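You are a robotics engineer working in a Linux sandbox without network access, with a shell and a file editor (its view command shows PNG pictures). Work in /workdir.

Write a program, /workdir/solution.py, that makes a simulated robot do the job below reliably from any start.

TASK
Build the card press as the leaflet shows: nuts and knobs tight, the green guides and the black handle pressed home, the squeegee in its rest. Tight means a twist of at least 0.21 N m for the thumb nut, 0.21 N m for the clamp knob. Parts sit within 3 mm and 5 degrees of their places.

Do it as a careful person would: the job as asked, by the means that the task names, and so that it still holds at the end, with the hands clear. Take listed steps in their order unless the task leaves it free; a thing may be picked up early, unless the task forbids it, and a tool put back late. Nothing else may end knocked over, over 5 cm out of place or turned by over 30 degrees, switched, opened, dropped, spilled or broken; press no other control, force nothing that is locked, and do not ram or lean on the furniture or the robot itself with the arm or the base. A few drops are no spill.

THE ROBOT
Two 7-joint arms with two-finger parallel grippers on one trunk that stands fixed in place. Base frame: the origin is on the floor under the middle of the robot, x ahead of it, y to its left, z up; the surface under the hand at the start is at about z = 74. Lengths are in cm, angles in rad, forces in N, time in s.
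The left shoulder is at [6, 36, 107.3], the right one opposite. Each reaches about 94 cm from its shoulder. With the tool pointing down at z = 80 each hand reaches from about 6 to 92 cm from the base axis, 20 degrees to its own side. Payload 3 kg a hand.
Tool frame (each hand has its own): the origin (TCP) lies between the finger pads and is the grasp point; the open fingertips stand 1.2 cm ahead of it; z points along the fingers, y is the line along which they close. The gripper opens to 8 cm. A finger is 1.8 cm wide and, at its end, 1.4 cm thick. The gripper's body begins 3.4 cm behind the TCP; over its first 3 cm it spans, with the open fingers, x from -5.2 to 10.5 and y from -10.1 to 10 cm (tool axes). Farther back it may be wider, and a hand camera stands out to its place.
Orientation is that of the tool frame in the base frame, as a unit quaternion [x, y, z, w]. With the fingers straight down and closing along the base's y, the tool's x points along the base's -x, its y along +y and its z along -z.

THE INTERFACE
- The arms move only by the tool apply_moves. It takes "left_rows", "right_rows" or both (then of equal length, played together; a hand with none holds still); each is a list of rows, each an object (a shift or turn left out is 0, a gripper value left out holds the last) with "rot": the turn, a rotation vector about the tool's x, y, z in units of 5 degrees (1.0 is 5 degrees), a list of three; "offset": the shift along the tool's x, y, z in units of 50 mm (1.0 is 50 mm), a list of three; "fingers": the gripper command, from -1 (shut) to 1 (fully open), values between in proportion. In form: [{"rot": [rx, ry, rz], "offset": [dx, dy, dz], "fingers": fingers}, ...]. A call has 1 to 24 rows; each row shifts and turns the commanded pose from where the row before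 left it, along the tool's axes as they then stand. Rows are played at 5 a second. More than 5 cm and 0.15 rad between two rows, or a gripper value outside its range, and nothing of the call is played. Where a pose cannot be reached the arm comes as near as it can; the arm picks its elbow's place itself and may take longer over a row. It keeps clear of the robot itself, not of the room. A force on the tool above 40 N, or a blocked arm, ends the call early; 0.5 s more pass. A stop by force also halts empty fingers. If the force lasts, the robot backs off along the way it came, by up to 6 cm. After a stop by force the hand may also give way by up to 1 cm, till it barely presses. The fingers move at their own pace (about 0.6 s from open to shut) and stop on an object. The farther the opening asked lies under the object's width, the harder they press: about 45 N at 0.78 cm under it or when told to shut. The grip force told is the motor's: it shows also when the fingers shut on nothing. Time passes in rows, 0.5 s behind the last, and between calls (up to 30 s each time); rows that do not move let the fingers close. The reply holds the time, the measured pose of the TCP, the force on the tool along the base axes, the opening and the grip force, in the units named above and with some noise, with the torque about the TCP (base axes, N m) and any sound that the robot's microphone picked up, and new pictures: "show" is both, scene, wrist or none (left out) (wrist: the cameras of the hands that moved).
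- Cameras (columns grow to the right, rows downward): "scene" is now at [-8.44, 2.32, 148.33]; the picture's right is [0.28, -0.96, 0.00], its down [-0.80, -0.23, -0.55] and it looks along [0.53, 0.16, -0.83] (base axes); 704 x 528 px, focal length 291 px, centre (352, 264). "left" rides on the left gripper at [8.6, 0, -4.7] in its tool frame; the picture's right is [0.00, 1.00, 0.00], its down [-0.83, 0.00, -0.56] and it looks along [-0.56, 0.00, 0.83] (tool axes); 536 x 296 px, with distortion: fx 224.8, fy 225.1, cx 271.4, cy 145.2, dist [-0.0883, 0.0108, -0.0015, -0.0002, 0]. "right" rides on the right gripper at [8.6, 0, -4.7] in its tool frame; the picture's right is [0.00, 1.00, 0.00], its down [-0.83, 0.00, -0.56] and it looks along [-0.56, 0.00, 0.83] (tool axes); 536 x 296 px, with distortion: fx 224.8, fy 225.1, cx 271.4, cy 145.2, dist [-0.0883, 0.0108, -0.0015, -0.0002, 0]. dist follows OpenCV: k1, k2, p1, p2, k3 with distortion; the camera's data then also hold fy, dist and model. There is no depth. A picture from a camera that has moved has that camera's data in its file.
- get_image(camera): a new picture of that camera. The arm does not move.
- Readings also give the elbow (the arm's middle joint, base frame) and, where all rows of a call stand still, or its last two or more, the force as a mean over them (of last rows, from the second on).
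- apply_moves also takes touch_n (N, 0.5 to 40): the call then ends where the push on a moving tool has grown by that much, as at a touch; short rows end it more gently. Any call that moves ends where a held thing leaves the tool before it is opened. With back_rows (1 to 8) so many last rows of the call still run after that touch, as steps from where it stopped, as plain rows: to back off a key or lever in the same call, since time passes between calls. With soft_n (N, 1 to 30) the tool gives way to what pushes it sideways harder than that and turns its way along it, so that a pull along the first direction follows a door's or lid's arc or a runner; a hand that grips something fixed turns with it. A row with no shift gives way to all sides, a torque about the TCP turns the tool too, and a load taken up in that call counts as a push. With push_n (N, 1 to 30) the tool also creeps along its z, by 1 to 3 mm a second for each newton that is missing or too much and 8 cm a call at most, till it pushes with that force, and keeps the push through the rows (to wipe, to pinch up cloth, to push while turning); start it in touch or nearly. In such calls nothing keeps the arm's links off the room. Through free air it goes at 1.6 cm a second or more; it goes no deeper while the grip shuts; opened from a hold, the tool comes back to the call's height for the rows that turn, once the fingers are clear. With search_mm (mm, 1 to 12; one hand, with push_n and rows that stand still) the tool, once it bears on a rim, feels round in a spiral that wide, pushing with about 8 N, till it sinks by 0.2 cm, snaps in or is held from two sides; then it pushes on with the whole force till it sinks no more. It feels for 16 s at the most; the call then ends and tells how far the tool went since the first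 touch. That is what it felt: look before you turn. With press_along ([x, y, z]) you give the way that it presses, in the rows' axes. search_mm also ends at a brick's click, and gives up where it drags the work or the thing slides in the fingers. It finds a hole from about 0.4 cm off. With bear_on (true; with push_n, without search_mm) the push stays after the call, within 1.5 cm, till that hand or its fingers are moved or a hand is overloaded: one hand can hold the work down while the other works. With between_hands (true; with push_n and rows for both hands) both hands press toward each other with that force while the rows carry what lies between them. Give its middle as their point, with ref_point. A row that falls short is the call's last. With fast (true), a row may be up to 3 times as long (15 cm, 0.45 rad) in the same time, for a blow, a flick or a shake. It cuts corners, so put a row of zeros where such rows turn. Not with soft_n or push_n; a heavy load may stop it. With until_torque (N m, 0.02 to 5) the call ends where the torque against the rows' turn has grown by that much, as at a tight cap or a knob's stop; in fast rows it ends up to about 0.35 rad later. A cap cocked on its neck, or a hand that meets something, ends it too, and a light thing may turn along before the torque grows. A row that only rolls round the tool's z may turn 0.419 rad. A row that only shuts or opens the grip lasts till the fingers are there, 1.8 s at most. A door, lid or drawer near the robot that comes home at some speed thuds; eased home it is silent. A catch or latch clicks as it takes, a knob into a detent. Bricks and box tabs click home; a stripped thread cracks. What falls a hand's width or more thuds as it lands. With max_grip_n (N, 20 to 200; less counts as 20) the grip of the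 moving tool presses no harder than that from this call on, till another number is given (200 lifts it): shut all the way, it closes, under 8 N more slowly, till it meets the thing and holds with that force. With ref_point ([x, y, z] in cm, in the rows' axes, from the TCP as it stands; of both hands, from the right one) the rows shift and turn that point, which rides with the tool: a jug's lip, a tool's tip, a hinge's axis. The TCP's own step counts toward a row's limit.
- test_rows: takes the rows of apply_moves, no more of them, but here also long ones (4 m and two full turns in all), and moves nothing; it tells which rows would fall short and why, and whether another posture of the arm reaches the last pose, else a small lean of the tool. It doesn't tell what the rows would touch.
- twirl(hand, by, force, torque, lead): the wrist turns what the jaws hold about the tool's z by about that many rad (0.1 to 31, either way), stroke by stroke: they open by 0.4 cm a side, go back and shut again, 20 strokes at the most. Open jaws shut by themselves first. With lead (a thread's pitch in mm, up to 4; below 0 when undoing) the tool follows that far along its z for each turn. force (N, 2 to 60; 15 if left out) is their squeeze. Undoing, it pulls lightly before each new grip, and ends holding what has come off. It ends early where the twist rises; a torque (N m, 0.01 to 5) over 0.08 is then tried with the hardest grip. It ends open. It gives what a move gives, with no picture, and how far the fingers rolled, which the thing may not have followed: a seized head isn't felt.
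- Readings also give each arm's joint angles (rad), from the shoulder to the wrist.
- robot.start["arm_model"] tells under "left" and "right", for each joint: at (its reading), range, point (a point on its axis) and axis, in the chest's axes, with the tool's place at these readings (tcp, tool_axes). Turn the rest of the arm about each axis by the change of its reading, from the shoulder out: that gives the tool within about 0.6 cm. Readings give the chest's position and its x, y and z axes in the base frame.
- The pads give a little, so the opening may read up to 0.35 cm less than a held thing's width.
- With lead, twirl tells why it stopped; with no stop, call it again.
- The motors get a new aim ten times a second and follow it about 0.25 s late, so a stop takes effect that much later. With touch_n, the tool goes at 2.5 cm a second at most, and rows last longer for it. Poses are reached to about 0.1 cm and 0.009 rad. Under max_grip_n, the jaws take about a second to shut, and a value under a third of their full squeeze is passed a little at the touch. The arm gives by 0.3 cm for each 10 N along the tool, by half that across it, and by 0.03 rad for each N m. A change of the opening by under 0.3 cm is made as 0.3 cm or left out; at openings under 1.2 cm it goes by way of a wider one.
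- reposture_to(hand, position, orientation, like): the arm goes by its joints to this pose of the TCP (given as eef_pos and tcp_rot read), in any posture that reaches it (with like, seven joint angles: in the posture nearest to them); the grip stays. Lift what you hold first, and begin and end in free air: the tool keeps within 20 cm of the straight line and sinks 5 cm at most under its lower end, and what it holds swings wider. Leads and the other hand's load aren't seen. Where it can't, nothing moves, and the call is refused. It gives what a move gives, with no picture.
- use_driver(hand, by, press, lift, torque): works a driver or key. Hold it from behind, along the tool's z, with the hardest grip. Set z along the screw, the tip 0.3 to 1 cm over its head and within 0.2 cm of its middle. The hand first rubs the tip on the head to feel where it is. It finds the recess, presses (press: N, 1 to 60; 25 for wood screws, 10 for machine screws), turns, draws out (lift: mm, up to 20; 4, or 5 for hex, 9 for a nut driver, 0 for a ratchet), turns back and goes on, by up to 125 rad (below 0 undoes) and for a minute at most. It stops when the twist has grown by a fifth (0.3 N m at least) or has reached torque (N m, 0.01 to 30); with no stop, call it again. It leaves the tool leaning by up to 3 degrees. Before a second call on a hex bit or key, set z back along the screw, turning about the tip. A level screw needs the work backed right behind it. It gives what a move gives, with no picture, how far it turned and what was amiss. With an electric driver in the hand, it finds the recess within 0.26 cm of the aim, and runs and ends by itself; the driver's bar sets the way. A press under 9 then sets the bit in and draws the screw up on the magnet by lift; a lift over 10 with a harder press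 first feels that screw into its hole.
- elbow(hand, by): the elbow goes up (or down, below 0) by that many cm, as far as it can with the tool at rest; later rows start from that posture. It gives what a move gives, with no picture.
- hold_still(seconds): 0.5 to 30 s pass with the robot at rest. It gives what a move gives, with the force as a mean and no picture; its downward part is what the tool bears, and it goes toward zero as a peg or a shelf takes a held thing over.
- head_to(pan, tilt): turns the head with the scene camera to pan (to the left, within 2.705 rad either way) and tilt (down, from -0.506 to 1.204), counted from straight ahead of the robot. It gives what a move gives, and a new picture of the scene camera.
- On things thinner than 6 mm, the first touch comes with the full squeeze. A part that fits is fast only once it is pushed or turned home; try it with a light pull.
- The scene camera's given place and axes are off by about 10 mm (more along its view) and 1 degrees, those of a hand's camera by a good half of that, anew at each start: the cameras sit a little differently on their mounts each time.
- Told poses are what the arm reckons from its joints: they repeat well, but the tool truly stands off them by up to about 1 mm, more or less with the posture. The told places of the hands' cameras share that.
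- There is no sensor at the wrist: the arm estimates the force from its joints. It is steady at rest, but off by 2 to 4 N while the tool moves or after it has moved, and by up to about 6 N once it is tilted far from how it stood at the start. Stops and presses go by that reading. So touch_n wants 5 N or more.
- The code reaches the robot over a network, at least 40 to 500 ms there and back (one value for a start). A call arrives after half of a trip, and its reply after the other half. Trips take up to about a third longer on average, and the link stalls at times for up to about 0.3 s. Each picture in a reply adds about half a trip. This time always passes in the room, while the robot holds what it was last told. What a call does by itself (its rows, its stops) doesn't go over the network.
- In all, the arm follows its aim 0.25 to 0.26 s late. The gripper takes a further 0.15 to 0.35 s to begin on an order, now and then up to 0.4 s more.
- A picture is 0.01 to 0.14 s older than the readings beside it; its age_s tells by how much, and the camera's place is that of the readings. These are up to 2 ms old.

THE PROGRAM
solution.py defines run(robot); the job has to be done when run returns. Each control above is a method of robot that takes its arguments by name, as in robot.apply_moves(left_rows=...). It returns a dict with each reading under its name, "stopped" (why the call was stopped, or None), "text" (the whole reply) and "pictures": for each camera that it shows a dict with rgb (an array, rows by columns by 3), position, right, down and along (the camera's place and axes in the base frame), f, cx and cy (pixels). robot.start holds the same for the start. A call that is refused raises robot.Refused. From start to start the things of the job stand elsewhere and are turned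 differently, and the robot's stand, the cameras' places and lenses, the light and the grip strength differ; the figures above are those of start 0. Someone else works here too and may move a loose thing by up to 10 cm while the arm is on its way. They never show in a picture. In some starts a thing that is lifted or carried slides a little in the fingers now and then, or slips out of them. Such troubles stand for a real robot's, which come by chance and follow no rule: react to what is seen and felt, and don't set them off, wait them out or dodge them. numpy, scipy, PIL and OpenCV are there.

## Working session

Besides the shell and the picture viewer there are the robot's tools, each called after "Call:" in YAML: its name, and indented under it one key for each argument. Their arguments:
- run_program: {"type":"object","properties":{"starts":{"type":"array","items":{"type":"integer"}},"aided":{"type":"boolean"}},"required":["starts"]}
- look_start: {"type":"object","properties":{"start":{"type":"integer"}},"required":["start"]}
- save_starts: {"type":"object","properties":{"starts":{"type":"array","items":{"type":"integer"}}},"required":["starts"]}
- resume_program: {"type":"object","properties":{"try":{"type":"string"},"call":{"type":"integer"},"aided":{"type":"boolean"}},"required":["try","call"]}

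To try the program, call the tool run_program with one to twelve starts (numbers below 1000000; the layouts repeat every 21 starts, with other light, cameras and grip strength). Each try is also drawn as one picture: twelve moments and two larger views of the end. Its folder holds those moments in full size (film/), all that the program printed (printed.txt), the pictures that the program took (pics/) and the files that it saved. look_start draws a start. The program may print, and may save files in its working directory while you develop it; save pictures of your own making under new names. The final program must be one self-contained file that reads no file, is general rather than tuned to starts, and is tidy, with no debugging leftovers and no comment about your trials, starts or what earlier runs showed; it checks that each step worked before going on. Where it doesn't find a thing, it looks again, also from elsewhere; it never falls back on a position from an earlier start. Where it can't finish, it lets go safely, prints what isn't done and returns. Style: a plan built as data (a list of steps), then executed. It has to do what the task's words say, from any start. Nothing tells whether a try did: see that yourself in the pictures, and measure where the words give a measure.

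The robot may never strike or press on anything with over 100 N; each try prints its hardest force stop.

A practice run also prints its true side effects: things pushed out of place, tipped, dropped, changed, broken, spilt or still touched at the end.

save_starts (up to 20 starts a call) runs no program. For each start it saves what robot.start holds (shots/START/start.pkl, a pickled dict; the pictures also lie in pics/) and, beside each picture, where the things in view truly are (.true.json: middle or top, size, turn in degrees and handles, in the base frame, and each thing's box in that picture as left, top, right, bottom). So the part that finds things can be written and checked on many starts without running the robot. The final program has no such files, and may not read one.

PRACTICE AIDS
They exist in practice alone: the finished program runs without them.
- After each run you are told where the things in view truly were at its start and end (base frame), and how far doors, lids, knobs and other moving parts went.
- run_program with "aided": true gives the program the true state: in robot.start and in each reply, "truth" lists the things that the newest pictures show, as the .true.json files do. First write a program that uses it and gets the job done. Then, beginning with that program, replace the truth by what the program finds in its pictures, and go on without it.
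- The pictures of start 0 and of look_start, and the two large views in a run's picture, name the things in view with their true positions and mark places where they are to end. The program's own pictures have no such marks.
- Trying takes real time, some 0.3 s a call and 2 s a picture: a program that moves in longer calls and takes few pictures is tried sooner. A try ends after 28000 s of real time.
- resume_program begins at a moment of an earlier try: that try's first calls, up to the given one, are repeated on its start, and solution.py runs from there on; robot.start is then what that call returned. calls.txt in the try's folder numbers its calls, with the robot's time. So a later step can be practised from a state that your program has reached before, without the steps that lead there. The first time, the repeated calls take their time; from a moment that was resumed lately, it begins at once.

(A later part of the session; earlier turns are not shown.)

View /workdir/v/all0.png

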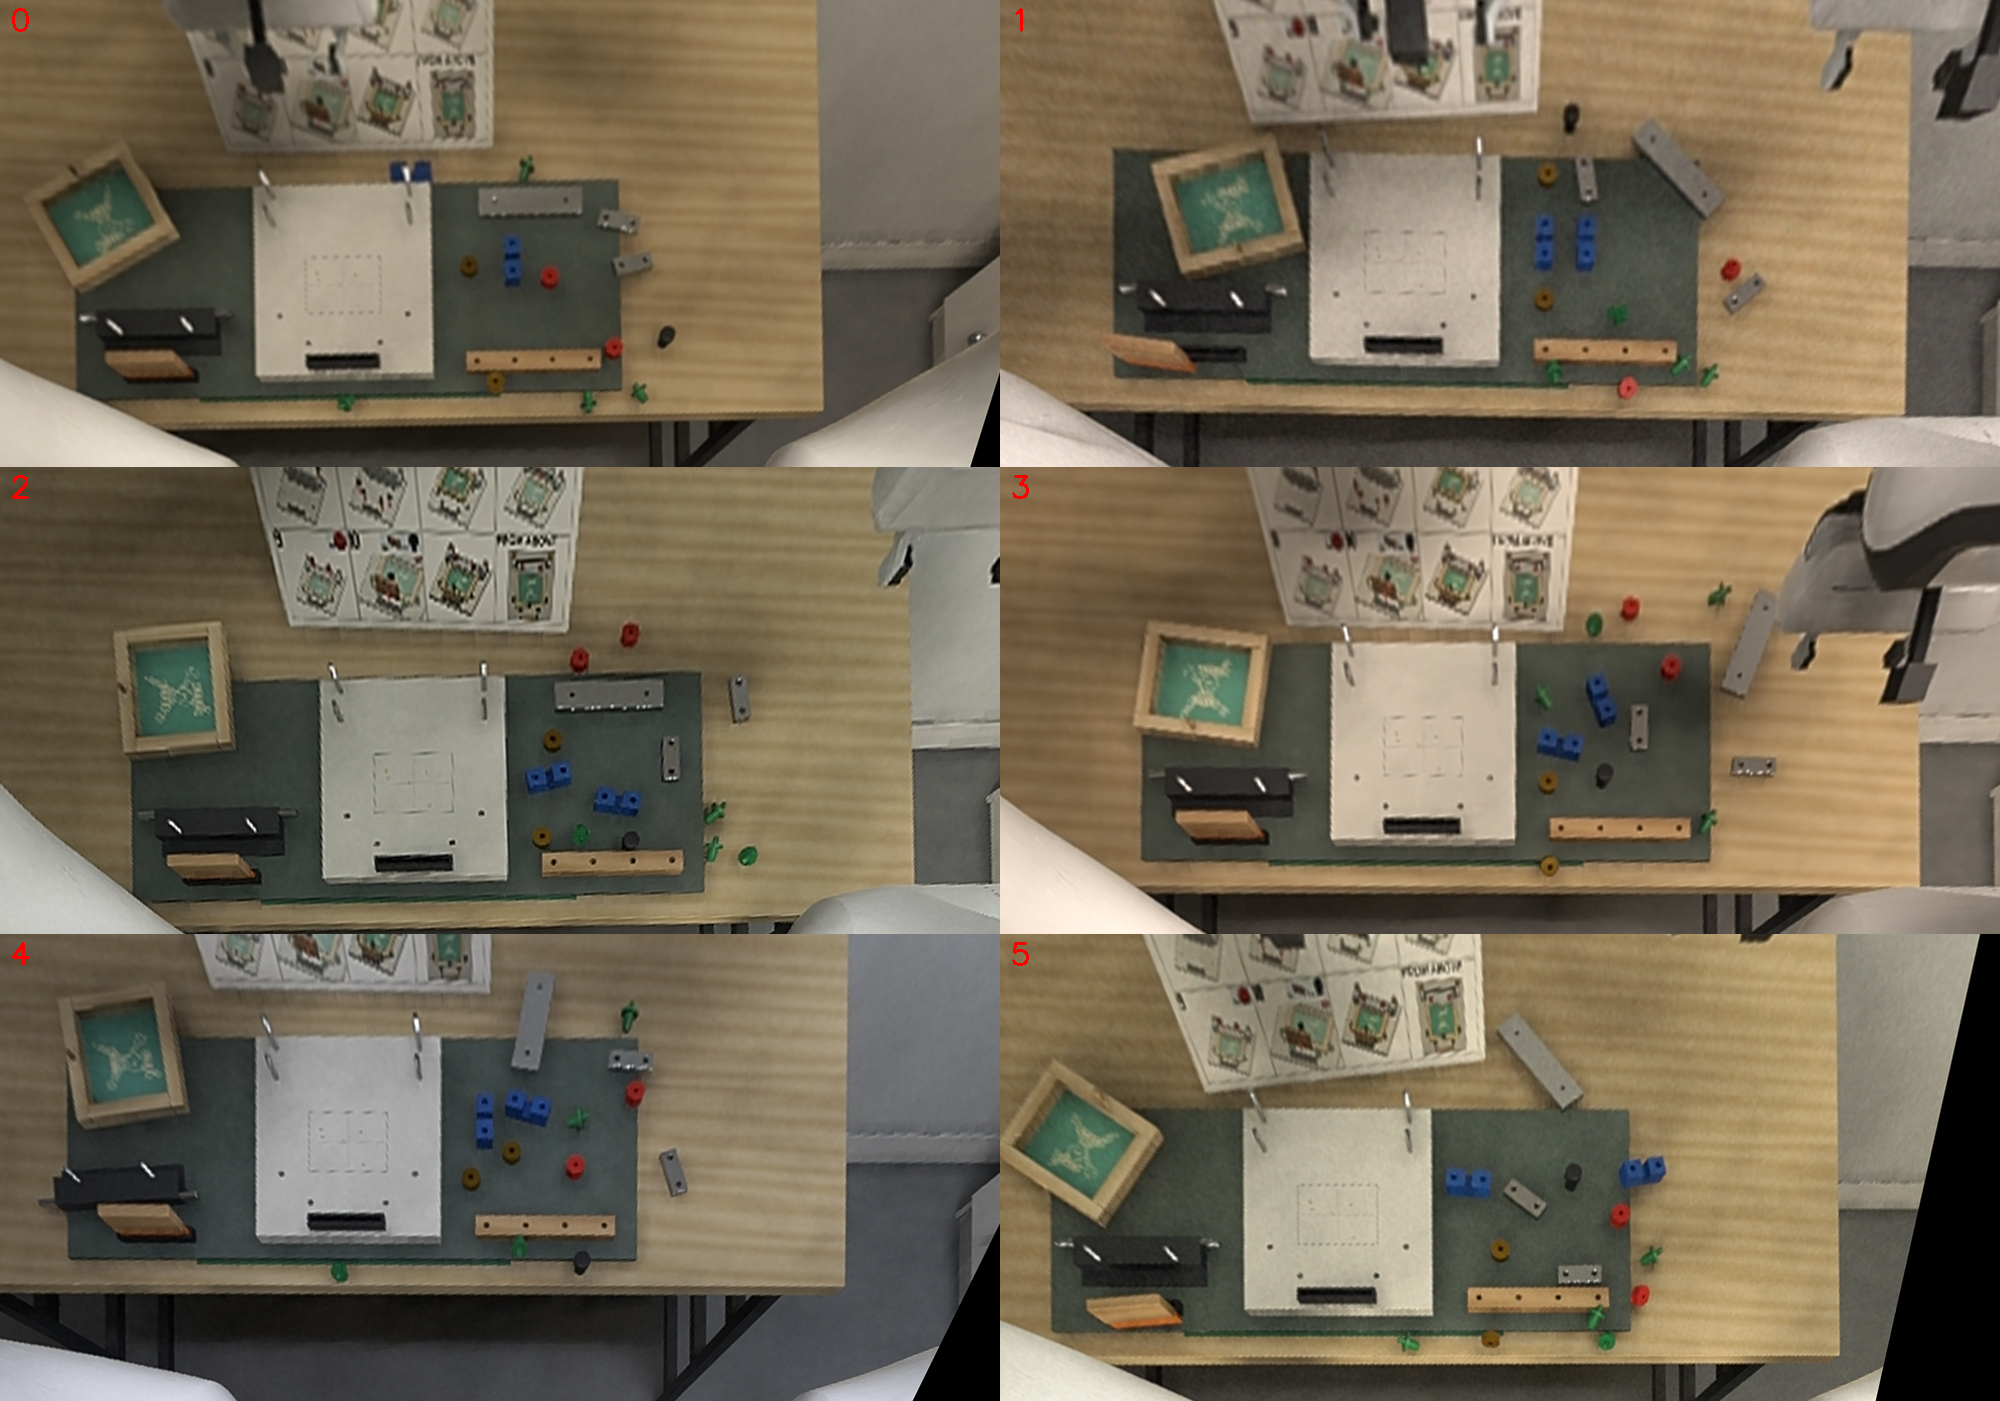

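```bash
cd /workdir; python3 -c "
import pickle,cv2,numpy as np
d=pickle.load(open(f'shots/0/start.pkl','rb'))
im=d['pictures']['left']['rgb'][::-1,::-1,::-1]
a=cv2.resize(im,None,fx=2.5,fy=2.5,interpolation=cv2.INTER_CUBIC)
im=d['pictures']['scene']['rgb'][90:340,200:535,::-1]
b=cv2.resize(im,None,fx=4,fy=4,interpolation=cv2.INTER_CUBIC)
cv2.imwrite('v/a.png',np.vstack([a,b]))
"
```

```text
(no output)
```

View /workdir/v/a.png

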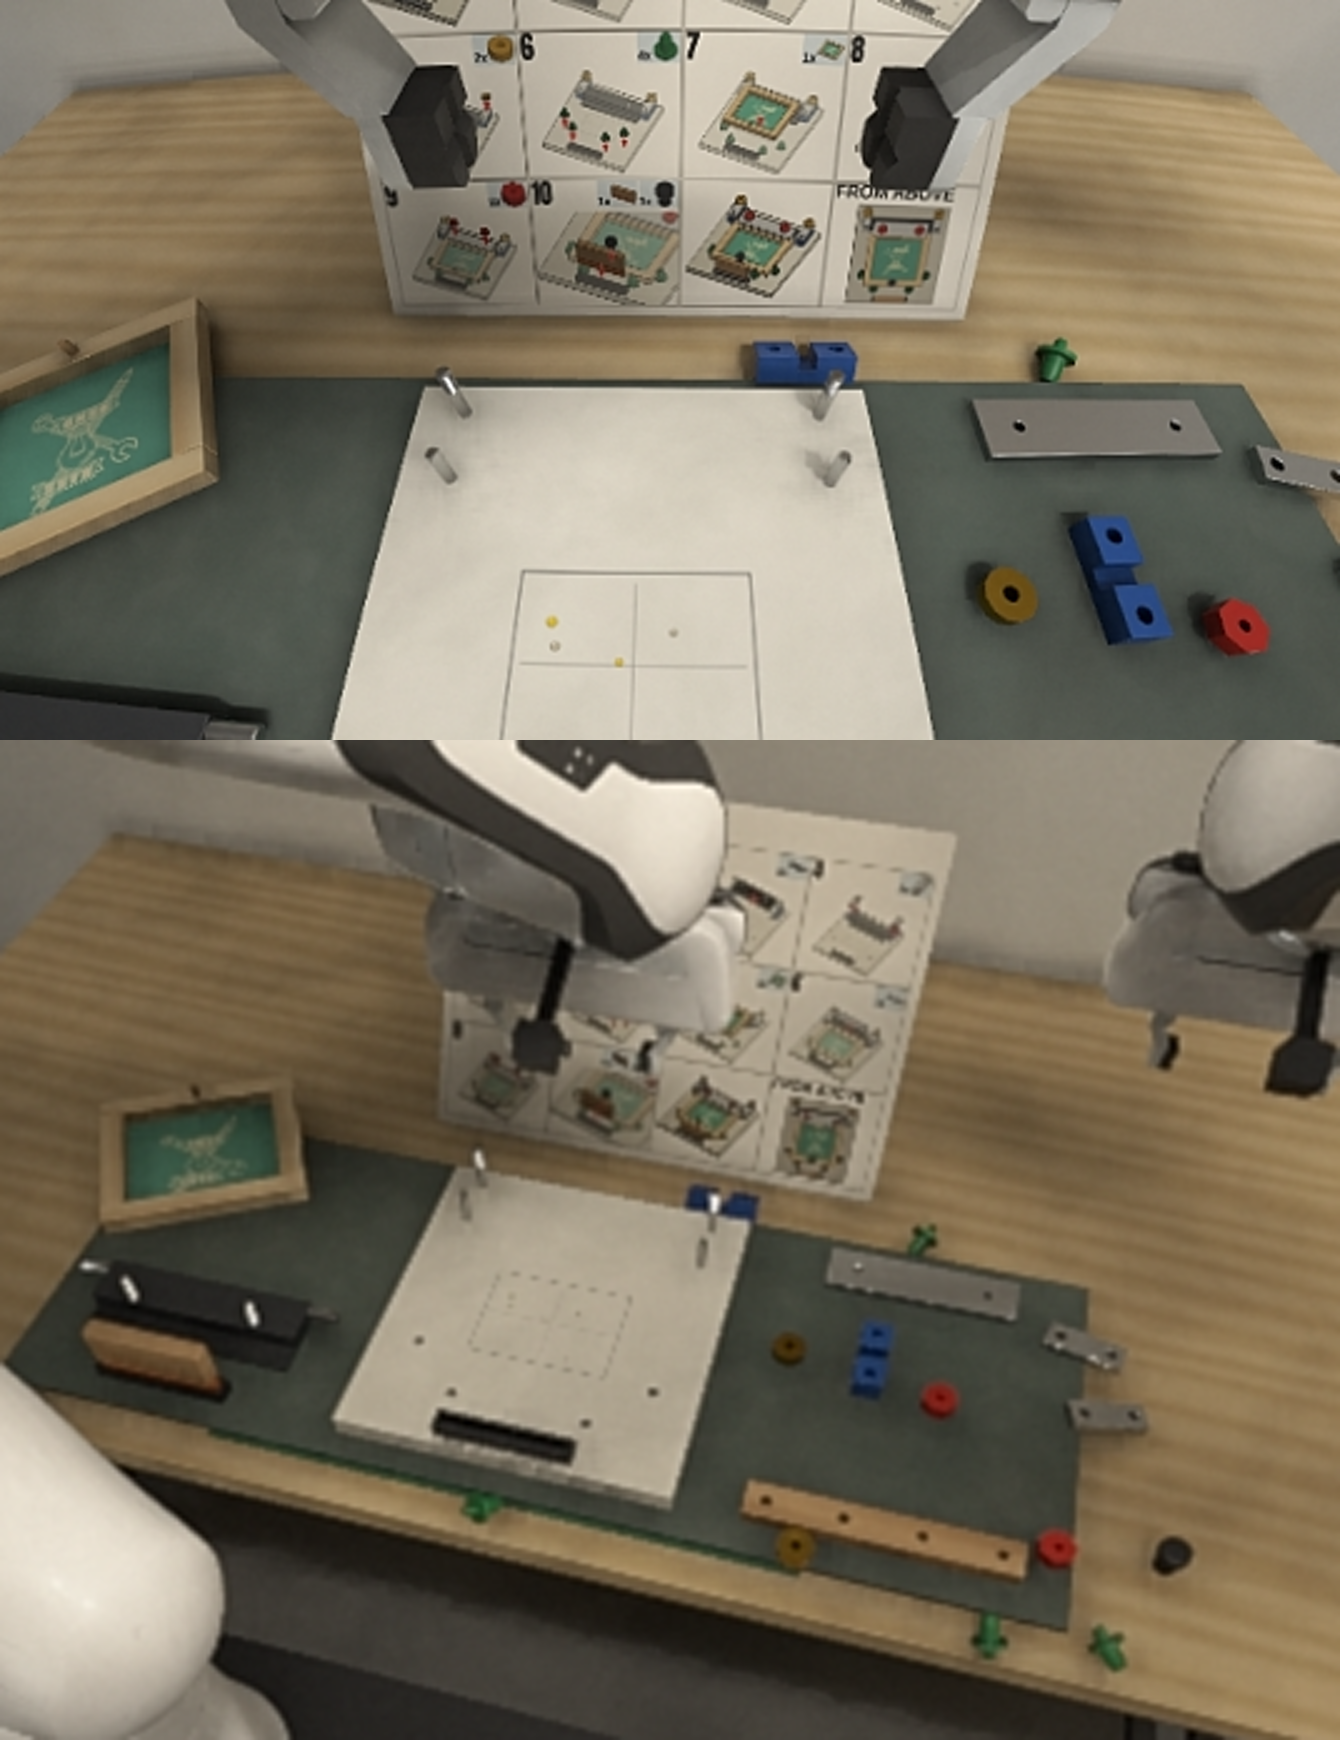

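```bash
cd /workdir; mkdir -p src; cat > src/explib.py <<'EOF'
import numpy as np, cv2, pickle, time, os
from scipy.spatial.transform import Rotation as Rot
DOWN=np.array([[-1.,0,0],[0,1,0],[0,0,-1]])
def Rz(d): return Rot.from_euler('z',d,degrees=True).as_matrix()
def Ry(d): return Rot.from_euler('y',d,degrees=True).as_matrix()
def Rx(d): return Rot.from_euler('x',d,degrees=True).as_matrix()
CAM=np.array([8.6,0,-4.7]); ALONG=np.array([-.5624,0,.8268])
class Bot:
    def __init__(s,robot):
        s.r=robot; s.last=robot.start; s.n=0
    def pose(s,h):
        return np.array(s.last[h+'_eef_pos'],float),Rot.from_quat(s.last[h+'_tcp_rot']).as_matrix()
    def call(s,name,**k):
        r=getattr(s.r,name)(**k)
        if 'left_eef_pos' in r: s.last=r
        return r
    def rows(s,p0,R0,p,R,step=4.,astep=.13,fingers=None):
        rv=Rot.from_matrix(R0.T@R).as_rotvec()
        n=max(1,int(np.ceil(max(np.linalg.norm(p-p0)/step,np.linalg.norm(rv)/astep))))
        out=[]
        for i in range(n):
            Ri=R0@Rot.from_rotvec(rv*i/n).as_matrix()
            row={'offset':list(Ri.T@(p-p0)/n/5),'rot':list(np.degrees(rv)/n/5)}
            if fingers is not None: row['fingers']=fingers
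            out.append(row)
        return out
    def go(s,h,p,R=None,step=4.,astep=.13,fingers=None,quiet=False,**k):
        p0,R0=s.pose(h); p=np.array(p,float)
        if R is None: R=R0
        rows=s.rows(p0,R0,p,R,step,astep,fingers)
        for i in range(0,len(rows),24):
            r=s.call('apply_moves',**{h+'_rows':rows[i:i+24]},**k)
            if r['stopped']: break
        p1,R1=s.pose(h)
        if not quiet: print('go',h,p.round(2),'err',(p1-p).round(2),np.degrees(Rot.from_matrix(R1@R.T).as_rotvec()).round(2),'F',r[h+'_ft_force'],'t',r['clock'],r['stopped'] or '')
        return r
    def grip(s,h,w,**k):
        r=s.call('apply_moves',**{h+'_rows':[{'fingers':w/4-1}]},**k)
        print('grip',h,w,r[h+'_grip_width'],r[h+'_gripper_force'],'F',r[h+'_ft_force'],r['stopped'] or '')
        return r
    def snap(s,h,name):
        r=s.r.get_image(camera=h)
        pic=r['pictures'][h]
        pic=dict(pic); pic['truth']=r.get('truth')
        pic['state']={k:v for k,v in s.last.items() if k not in('pictures','truth')}
        pickle.dump(pic,open(name+'.pkl','wb'))
        return r
    def view(s,h,target,dist,R,name):
        p=np.array(target)-R@ALONG*dist-R@CAM
        s.go(h,p,R); return s.snap(h,name)
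EOF
cat > src/t.py <<'EOF'
import numpy as np,cv2,pickle,glob,json,os
def ray(p,uv):
    uv=np.atleast_2d(np.array(uv,float))
    K=np.array([[p['f'],0,p['cx']],[0,p.get('fy',p['f']),p['cy']],[0,0,1]])
    n=cv2.undistortPoints(uv[:,None],K,np.array(p.get('dist',np.zeros(5)),float))[:,0]
    d=n[:,:1]*p['right']+n[:,1:]*p['down']+p['along']
    return d/np.linalg.norm(d,axis=1,keepdims=True)
def onz(p,uv,z):
    d=ray(p,uv); return p['position']+d*((z-p['position'][2])/d[:,2:])
def proj(p,P):
    P=np.asarray(P,float)-p['position']
    z=P@p['along']; x=P@p['right']/z; y=P@p['down']/z
    k1,k2,p1,p2,k3=p.get('dist',np.zeros(5))
    r2=x*x+y*y; g=1+k1*r2+k2*r2*r2
    xd=x*g+2*p1*x*y+p2*(r2+2*x*x); yd=y*g+p1*(r2+2*y*y)+2*p2*x*y
    return np.stack([xd*p['f']+p['cx'],yd*p.get('fy',p['f'])+p['cy']],-1)
def tri(obs):
    A=np.zeros((3,3));b=np.zeros(3)
    for p,uv in obs:
        d=ray(p,uv)[0];M=np.eye(3)-np.outer(d,d);A+=M;b+=M@p['position']
    return np.linalg.solve(A,b)
def load(f): return pickle.load(open(f,'rb'))
def warp(p,P):
    uv=proj(p,P).astype('f4'); return cv2.remap(p['rgb'],uv[...,0],uv[...,1],cv2.INTER_CUBIC)
def ortho(p,x0,x1,y0,y1,z,res):
    X,Y=np.meshgrid(np.arange(x1,x0,-res),np.arange(y1,y0,-res),indexing='ij')
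    return warp(p,np.stack([X,Y,np.full_like(X,z)],-1))
def save(f,im): cv2.imwrite(f,np.ascontiguousarray(im[...,::-1]))
def sheet(ims,cols,f=None):
    h=max(i.shape[0] for i in ims);w=max(i.shape[1] for i in ims)
    rows=(len(ims)+cols-1)//cols
    o=np.zeros((rows*h,cols*w,3),'u1')
    for k,i in enumerate(ims): o[k//cols*h:k//cols*h+i.shape[0],k%cols*w:k%cols*w+i.shape[1]]=i
    if f: save(f,o)
    return o
def up(im,k): return cv2.resize(im,None,fx=k,fy=k,interpolation=cv2.INTER_CUBIC)
def label(im,s):
    im=np.ascontiguousarray(im); cv2.putText(im,s,(4,16),0,.5,(255,255,0),1); return im
EOF
cd src; python3 -c "
from t import *
d=load('../shots/0/start.pkl')['pictures']
print(onz(d['left'],[[535-395/2.5,295-315/2.5],[535-965/2.5,295-318/2.5]],74.2))
print(onz(d['scene'],[[200+438/4,90+(1118-740)/4],[200+873/4,90+(1197-740)/4]],74.2))
for z in (95,100,105,110): print(onz(d['scene'],[[200+955/4,90+(833-740)/4]],z))
"
```

```text
[[71.28833535 40.75731193 74.2       ]
 [71.05659387 -0.44205609 74.2       ]]
[[68.57242492 41.39194126 74.2       ]
 [69.77843998  0.77164985 74.2       ]]
[[91.96031369  1.39294408 95.        ]]
[[ 82.54719596   1.479861   100.        ]]
[[ 73.13407823   1.56677793 105.        ]]
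[[ 63.7209605    1.65369485 110.        ]]
```

```bash
cd /workdir; cat src/explib.py > solution.py; cat >> solution.py <<'EOF'
def run(robot):
    b=Bot(robot); print(os.getcwd(),[m for m in dir(robot) if m[0]!='_'])
    t=time.time()
    R=Ry(-31)@DOWN
    bot=np.array([70.5,0,74.5]); upv=np.array([np.sin(.436),0,np.cos(.436)])
    for i,s in enumerate((23.5,14,5)):
        ys=[35,25,15,5]
        for j in (range(4) if i%2==0 else range(3,-1,-1)):
            r=b.view('left',bot+upv*s+[0,ys[j],0],15.5,R,f'leaf{i}{j}')
            print(time.time()-t)
    print(r['text'],r.keys())
    print(b.last['text'])
    b.go('left',[50,25,100],DOWN)
EOF
```

```text
(no output)
```

Call:
run_program:
  starts: [0]
  aided: true

```text
start 0: the program ran to its end; ended at 21 s after 25 calls; force stops 0; side effects: none; picture: runs/004_start0/film.png
truly, at the start (base frame, cm): bearing block middle [66.0, 12.5, 75.4], turned 0.0 degrees; bearing cover middle [51.4, -21.8, 75.0], turned 18.0 degrees; bearing block middle [51.5, -3.0, 75.9], turned -90.0 degrees; bearing cover middle [57.7, -19.7, 75.3], turned -13.0 degrees; hinge beam middle [41.5, 52.0, 77.1], turned -90.0 degrees; small screen middle [59.8, 60.8, 76.3], turned 119.0 degrees; clamp bar middle [61.0, -6.0, 75.3], turned -90.0 degrees; card squeegee middle [35.0, 52.0, 77.8], turned -90.0 degrees; thumb nut middle [50.8, 3.7, 75.6], turned 5.0 degrees; thumb nut middle [32.8, -0.1, 75.6], turned -38.0 degrees; clamp knob middle [37.5, -18.4, 75.8], turned 109.0 degrees; clamp knob middle [48.6, -8.7, 75.8], turned -62.0 degrees; screen guide middle [30.5, 23.3, 75.1], turned -154.0 degrees; screen guide middle [31.2, -22.6, 75.1], turned -159.0 degrees; screen guide middle [66.6, -5.5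, 75.1], turned 129.0 degrees; screen guide middle [29.8, -14.5, 75.3], turned -176.0 degrees
truly, at the end (base frame, cm): bearing block middle [66.0, 12.5, 75.4], turned 0.0 degrees; bearing cover middle [51.4, -21.8, 75.0], turned 18.0 degrees; bearing block middle [51.5, -3.0, 75.9], turned -90.0 degrees; bearing cover middle [57.7, -19.7, 75.3], turned -13.0 degrees; hinge beam middle [41.5, 52.0, 77.1], turned -90.0 degrees; small screen middle [59.8, 60.8, 76.3], turned 119.0 degrees; clamp bar middle [61.0, -6.0, 75.3], turned -90.0 degrees; card squeegee middle [35.0, 52.0, 77.8], turned -90.0 degrees; thumb nut middle [50.8, 3.7, 75.6], turned 5.0 degrees; thumb nut middle [32.8, -0.1, 75.6], turned -38.0 degrees; clamp knob middle [37.5, -18.4, 75.8], turned 109.0 degrees; clamp knob middle [48.6, -8.7, 75.8], turned -62.0 degrees; screen guide middle [30.5, 23.3, 75.1], turned -154.0 degrees; screen guide middle [31.2, -22.6, 75.1], turned -159.0 degrees; screen guide middle [66.6, -5.5, 75.1], turned 129.0 degrees; screen guide middle [29.8, -14.5, 75.3], turned -176.0 degrees
/workdir/runs/004_start0 ['Refused', 'start']
go left [ 76.14  35.   102.7 ] err [ 0.03 -0.05  0.02] [ 0.14  0.04 -0.08] F [-1.1, -3.4, 2.1] t 2.0 
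1.5553228855133057
go left [ 76.14  25.   102.7 ] err [0.03 0.03 0.02] [ 0.3 -0.1  0.2] F [-1.6, -0.8, 1.1] t 3.3 
2.7326571941375732
go left [ 76.14  15.   102.7 ] err [ 0.01  0.   -0.01] [-0.28 -0.1   0.16] F [-1.4, -1.3, 2.2] t 4.6 
3.946176528930664
go left [ 76.14   5.   102.7 ] err [-0.03 -0.06  0.06] [-0.19  0.15 -0.17] F [-0.9, -2.7, 1.7] t 5.9 
5.182475328445435
go left [72.13  5.   94.09] err [-0.07  0.03  0.07] [ 0.03  0.15 -0.11] F [-0.6, -1.4, 1.2] t 7.5 
6.41233229637146
go left [72.13 15.   94.09] err [-0.03 -0.1  -0.1 ] [-0.03 -0.1   0.11] F [-1.3, -2.6, 2.1] t 8.8 
7.592193126678467
go left [72.13 25.   94.09] err [0.08 0.02 0.06] [-0.03 -0.1   0.11] F [0.3, -1.5, 1.6] t 10.9 
9.215720653533936
go left [72.13 35.   94.09] err [ 0.01  0.15 -0.01] [-0.11 -0.1  -0.03] F [-1.4, -2.9, 1.7] t 12.3 
10.47938060760498
go left [68.33 35.   85.93] err [-0.02 -0.04 -0.03] [ 0.  -0.1  0. ] F [-1.7, -3.0, 2.0] t 14.4 
11.97884202003479
go left [68.33 25.   85.93] err [-0.03  0.04  0.  ] [ 0.36  0.15 -0.02] F [-1.1, -2.5, 1.0] t 15.8 
13.190372467041016
go left [68.33 15.   85.93] err [0.01 0.08 0.02] [0.22 0.15 0.06] F [-1.5, -2.5, 0.5] t 17.1 
14.645892143249512
go left [68.33  5.   85.93] err [-0.09 -0.1   0.11] [-0.36  0.04  0.02] F [-0.5, -2.2, 0.7] t 18.4 
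15.857417821884155
taken dict_keys(['stopped', 'text', 'taken', 'truth', 'pictures'])
clock: 18.4
left_eef_pos: [68.24, 4.9, 86.04]
left_tcp_rot: [-0.001, 0.964, -0.003, 0.267]
left_ft_force: [-0.5, -2.2, 0.7]
left_ft_torque: [0.17, 0.22, 0.04]
left_grip_width: 8.01
left_gripper_force: 0.1
left_joint angles: [0.953, 0.684, -0.494, 1.967, -0.005, 0.098, 0.637]
left_elbow: [23.99, 17.4, 127.19]
right_eef_pos: [60.31, -20.6, 102.26]
right_tcp_rot: [0.0, 1.0, 0.0, 0.0]
right_ft_force: [0.2, 0.3, 0.2]
right_ft_torque: [-0.09, -0.23, 0.11]
right_grip_width: 8.01
right_gripper_force: 0.1
right_joint angles: [0.178, 0.099, 0.101, 2.073, -0.012, 0.969, 0.284]
right_elbow: [17.0, -33.2, 137.9]
left joints allow a turn about the tool's z of: [5.061, -2.269]
chest position: [-0.03, 0.02, 107.28]
chest axes: [[1.0, 0.0, 0.0], [0.0, 1.0, -0.0001], [0.0, 0.0001, 1.0]]
head pan, tilt: [0.284, 0.984]
go left [ 50.  25. 100.] err [ 0.07  0.07 -0.12] [-0.23 -0.46 -0.34] F [-0.4, -1.6, -0.3] t 20.7
```

```bash
cd /workdir/src; ls ../runs/004_start0 ../runs/004_start0/*/; cat ../runs/004_start0/calls.txt | head -5; python3 -c "
from t import *
for i in range(3):
    sheet([up(load(f'../runs/004_start0/leaf{i}{j}.pkl')['rgb'][::-1,::-1][50:250,150:390],4) for j in range(4)],2,f'../v/l{i}.png')
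"
```

```text
../runs/004_start0:
calls.txt
film
film.png
leaf00.pkl
leaf01.pkl
leaf02.pkl
leaf03.pkl
leaf10.pkl
leaf11.pkl
leaf12.pkl
leaf13.pkl
leaf20.pkl
leaf21.pkl
leaf22.pkl
leaf23.pkl
pics
printed.txt
solution.py

../runs/004_start0/film/:
00_0s.png
01_0s.png
02_6s.png
03_6s.png
04_6s.png
05_11s.png
06_11s.png
07_17s.png
08_17s.png
09_17s.png
10_21s.png
11_21s.png

../runs/004_start0/pics/:
000_left.json
000_left.png
000_right.json
000_right.png
000_scene.json
000_scene.png
002_left.json
002_left.png
004_left.json
004_left.png
006_left.json
006_left.png
009_left.json
009_left.png
011_left.json
011_left.png
013_left.json
013_left.png
015_left.json
015_left.png
018_left.json
018_left.png
020_left.json
020_left.png
022_left.json
022_left.png
025_left.json
025_left.png
027_left.json
027_left.png
1 2.0 s apply_moves
2 2.1 s get_image
3 3.3 s apply_moves
4 3.4 s get_image
5 4.6 s apply_moves
```

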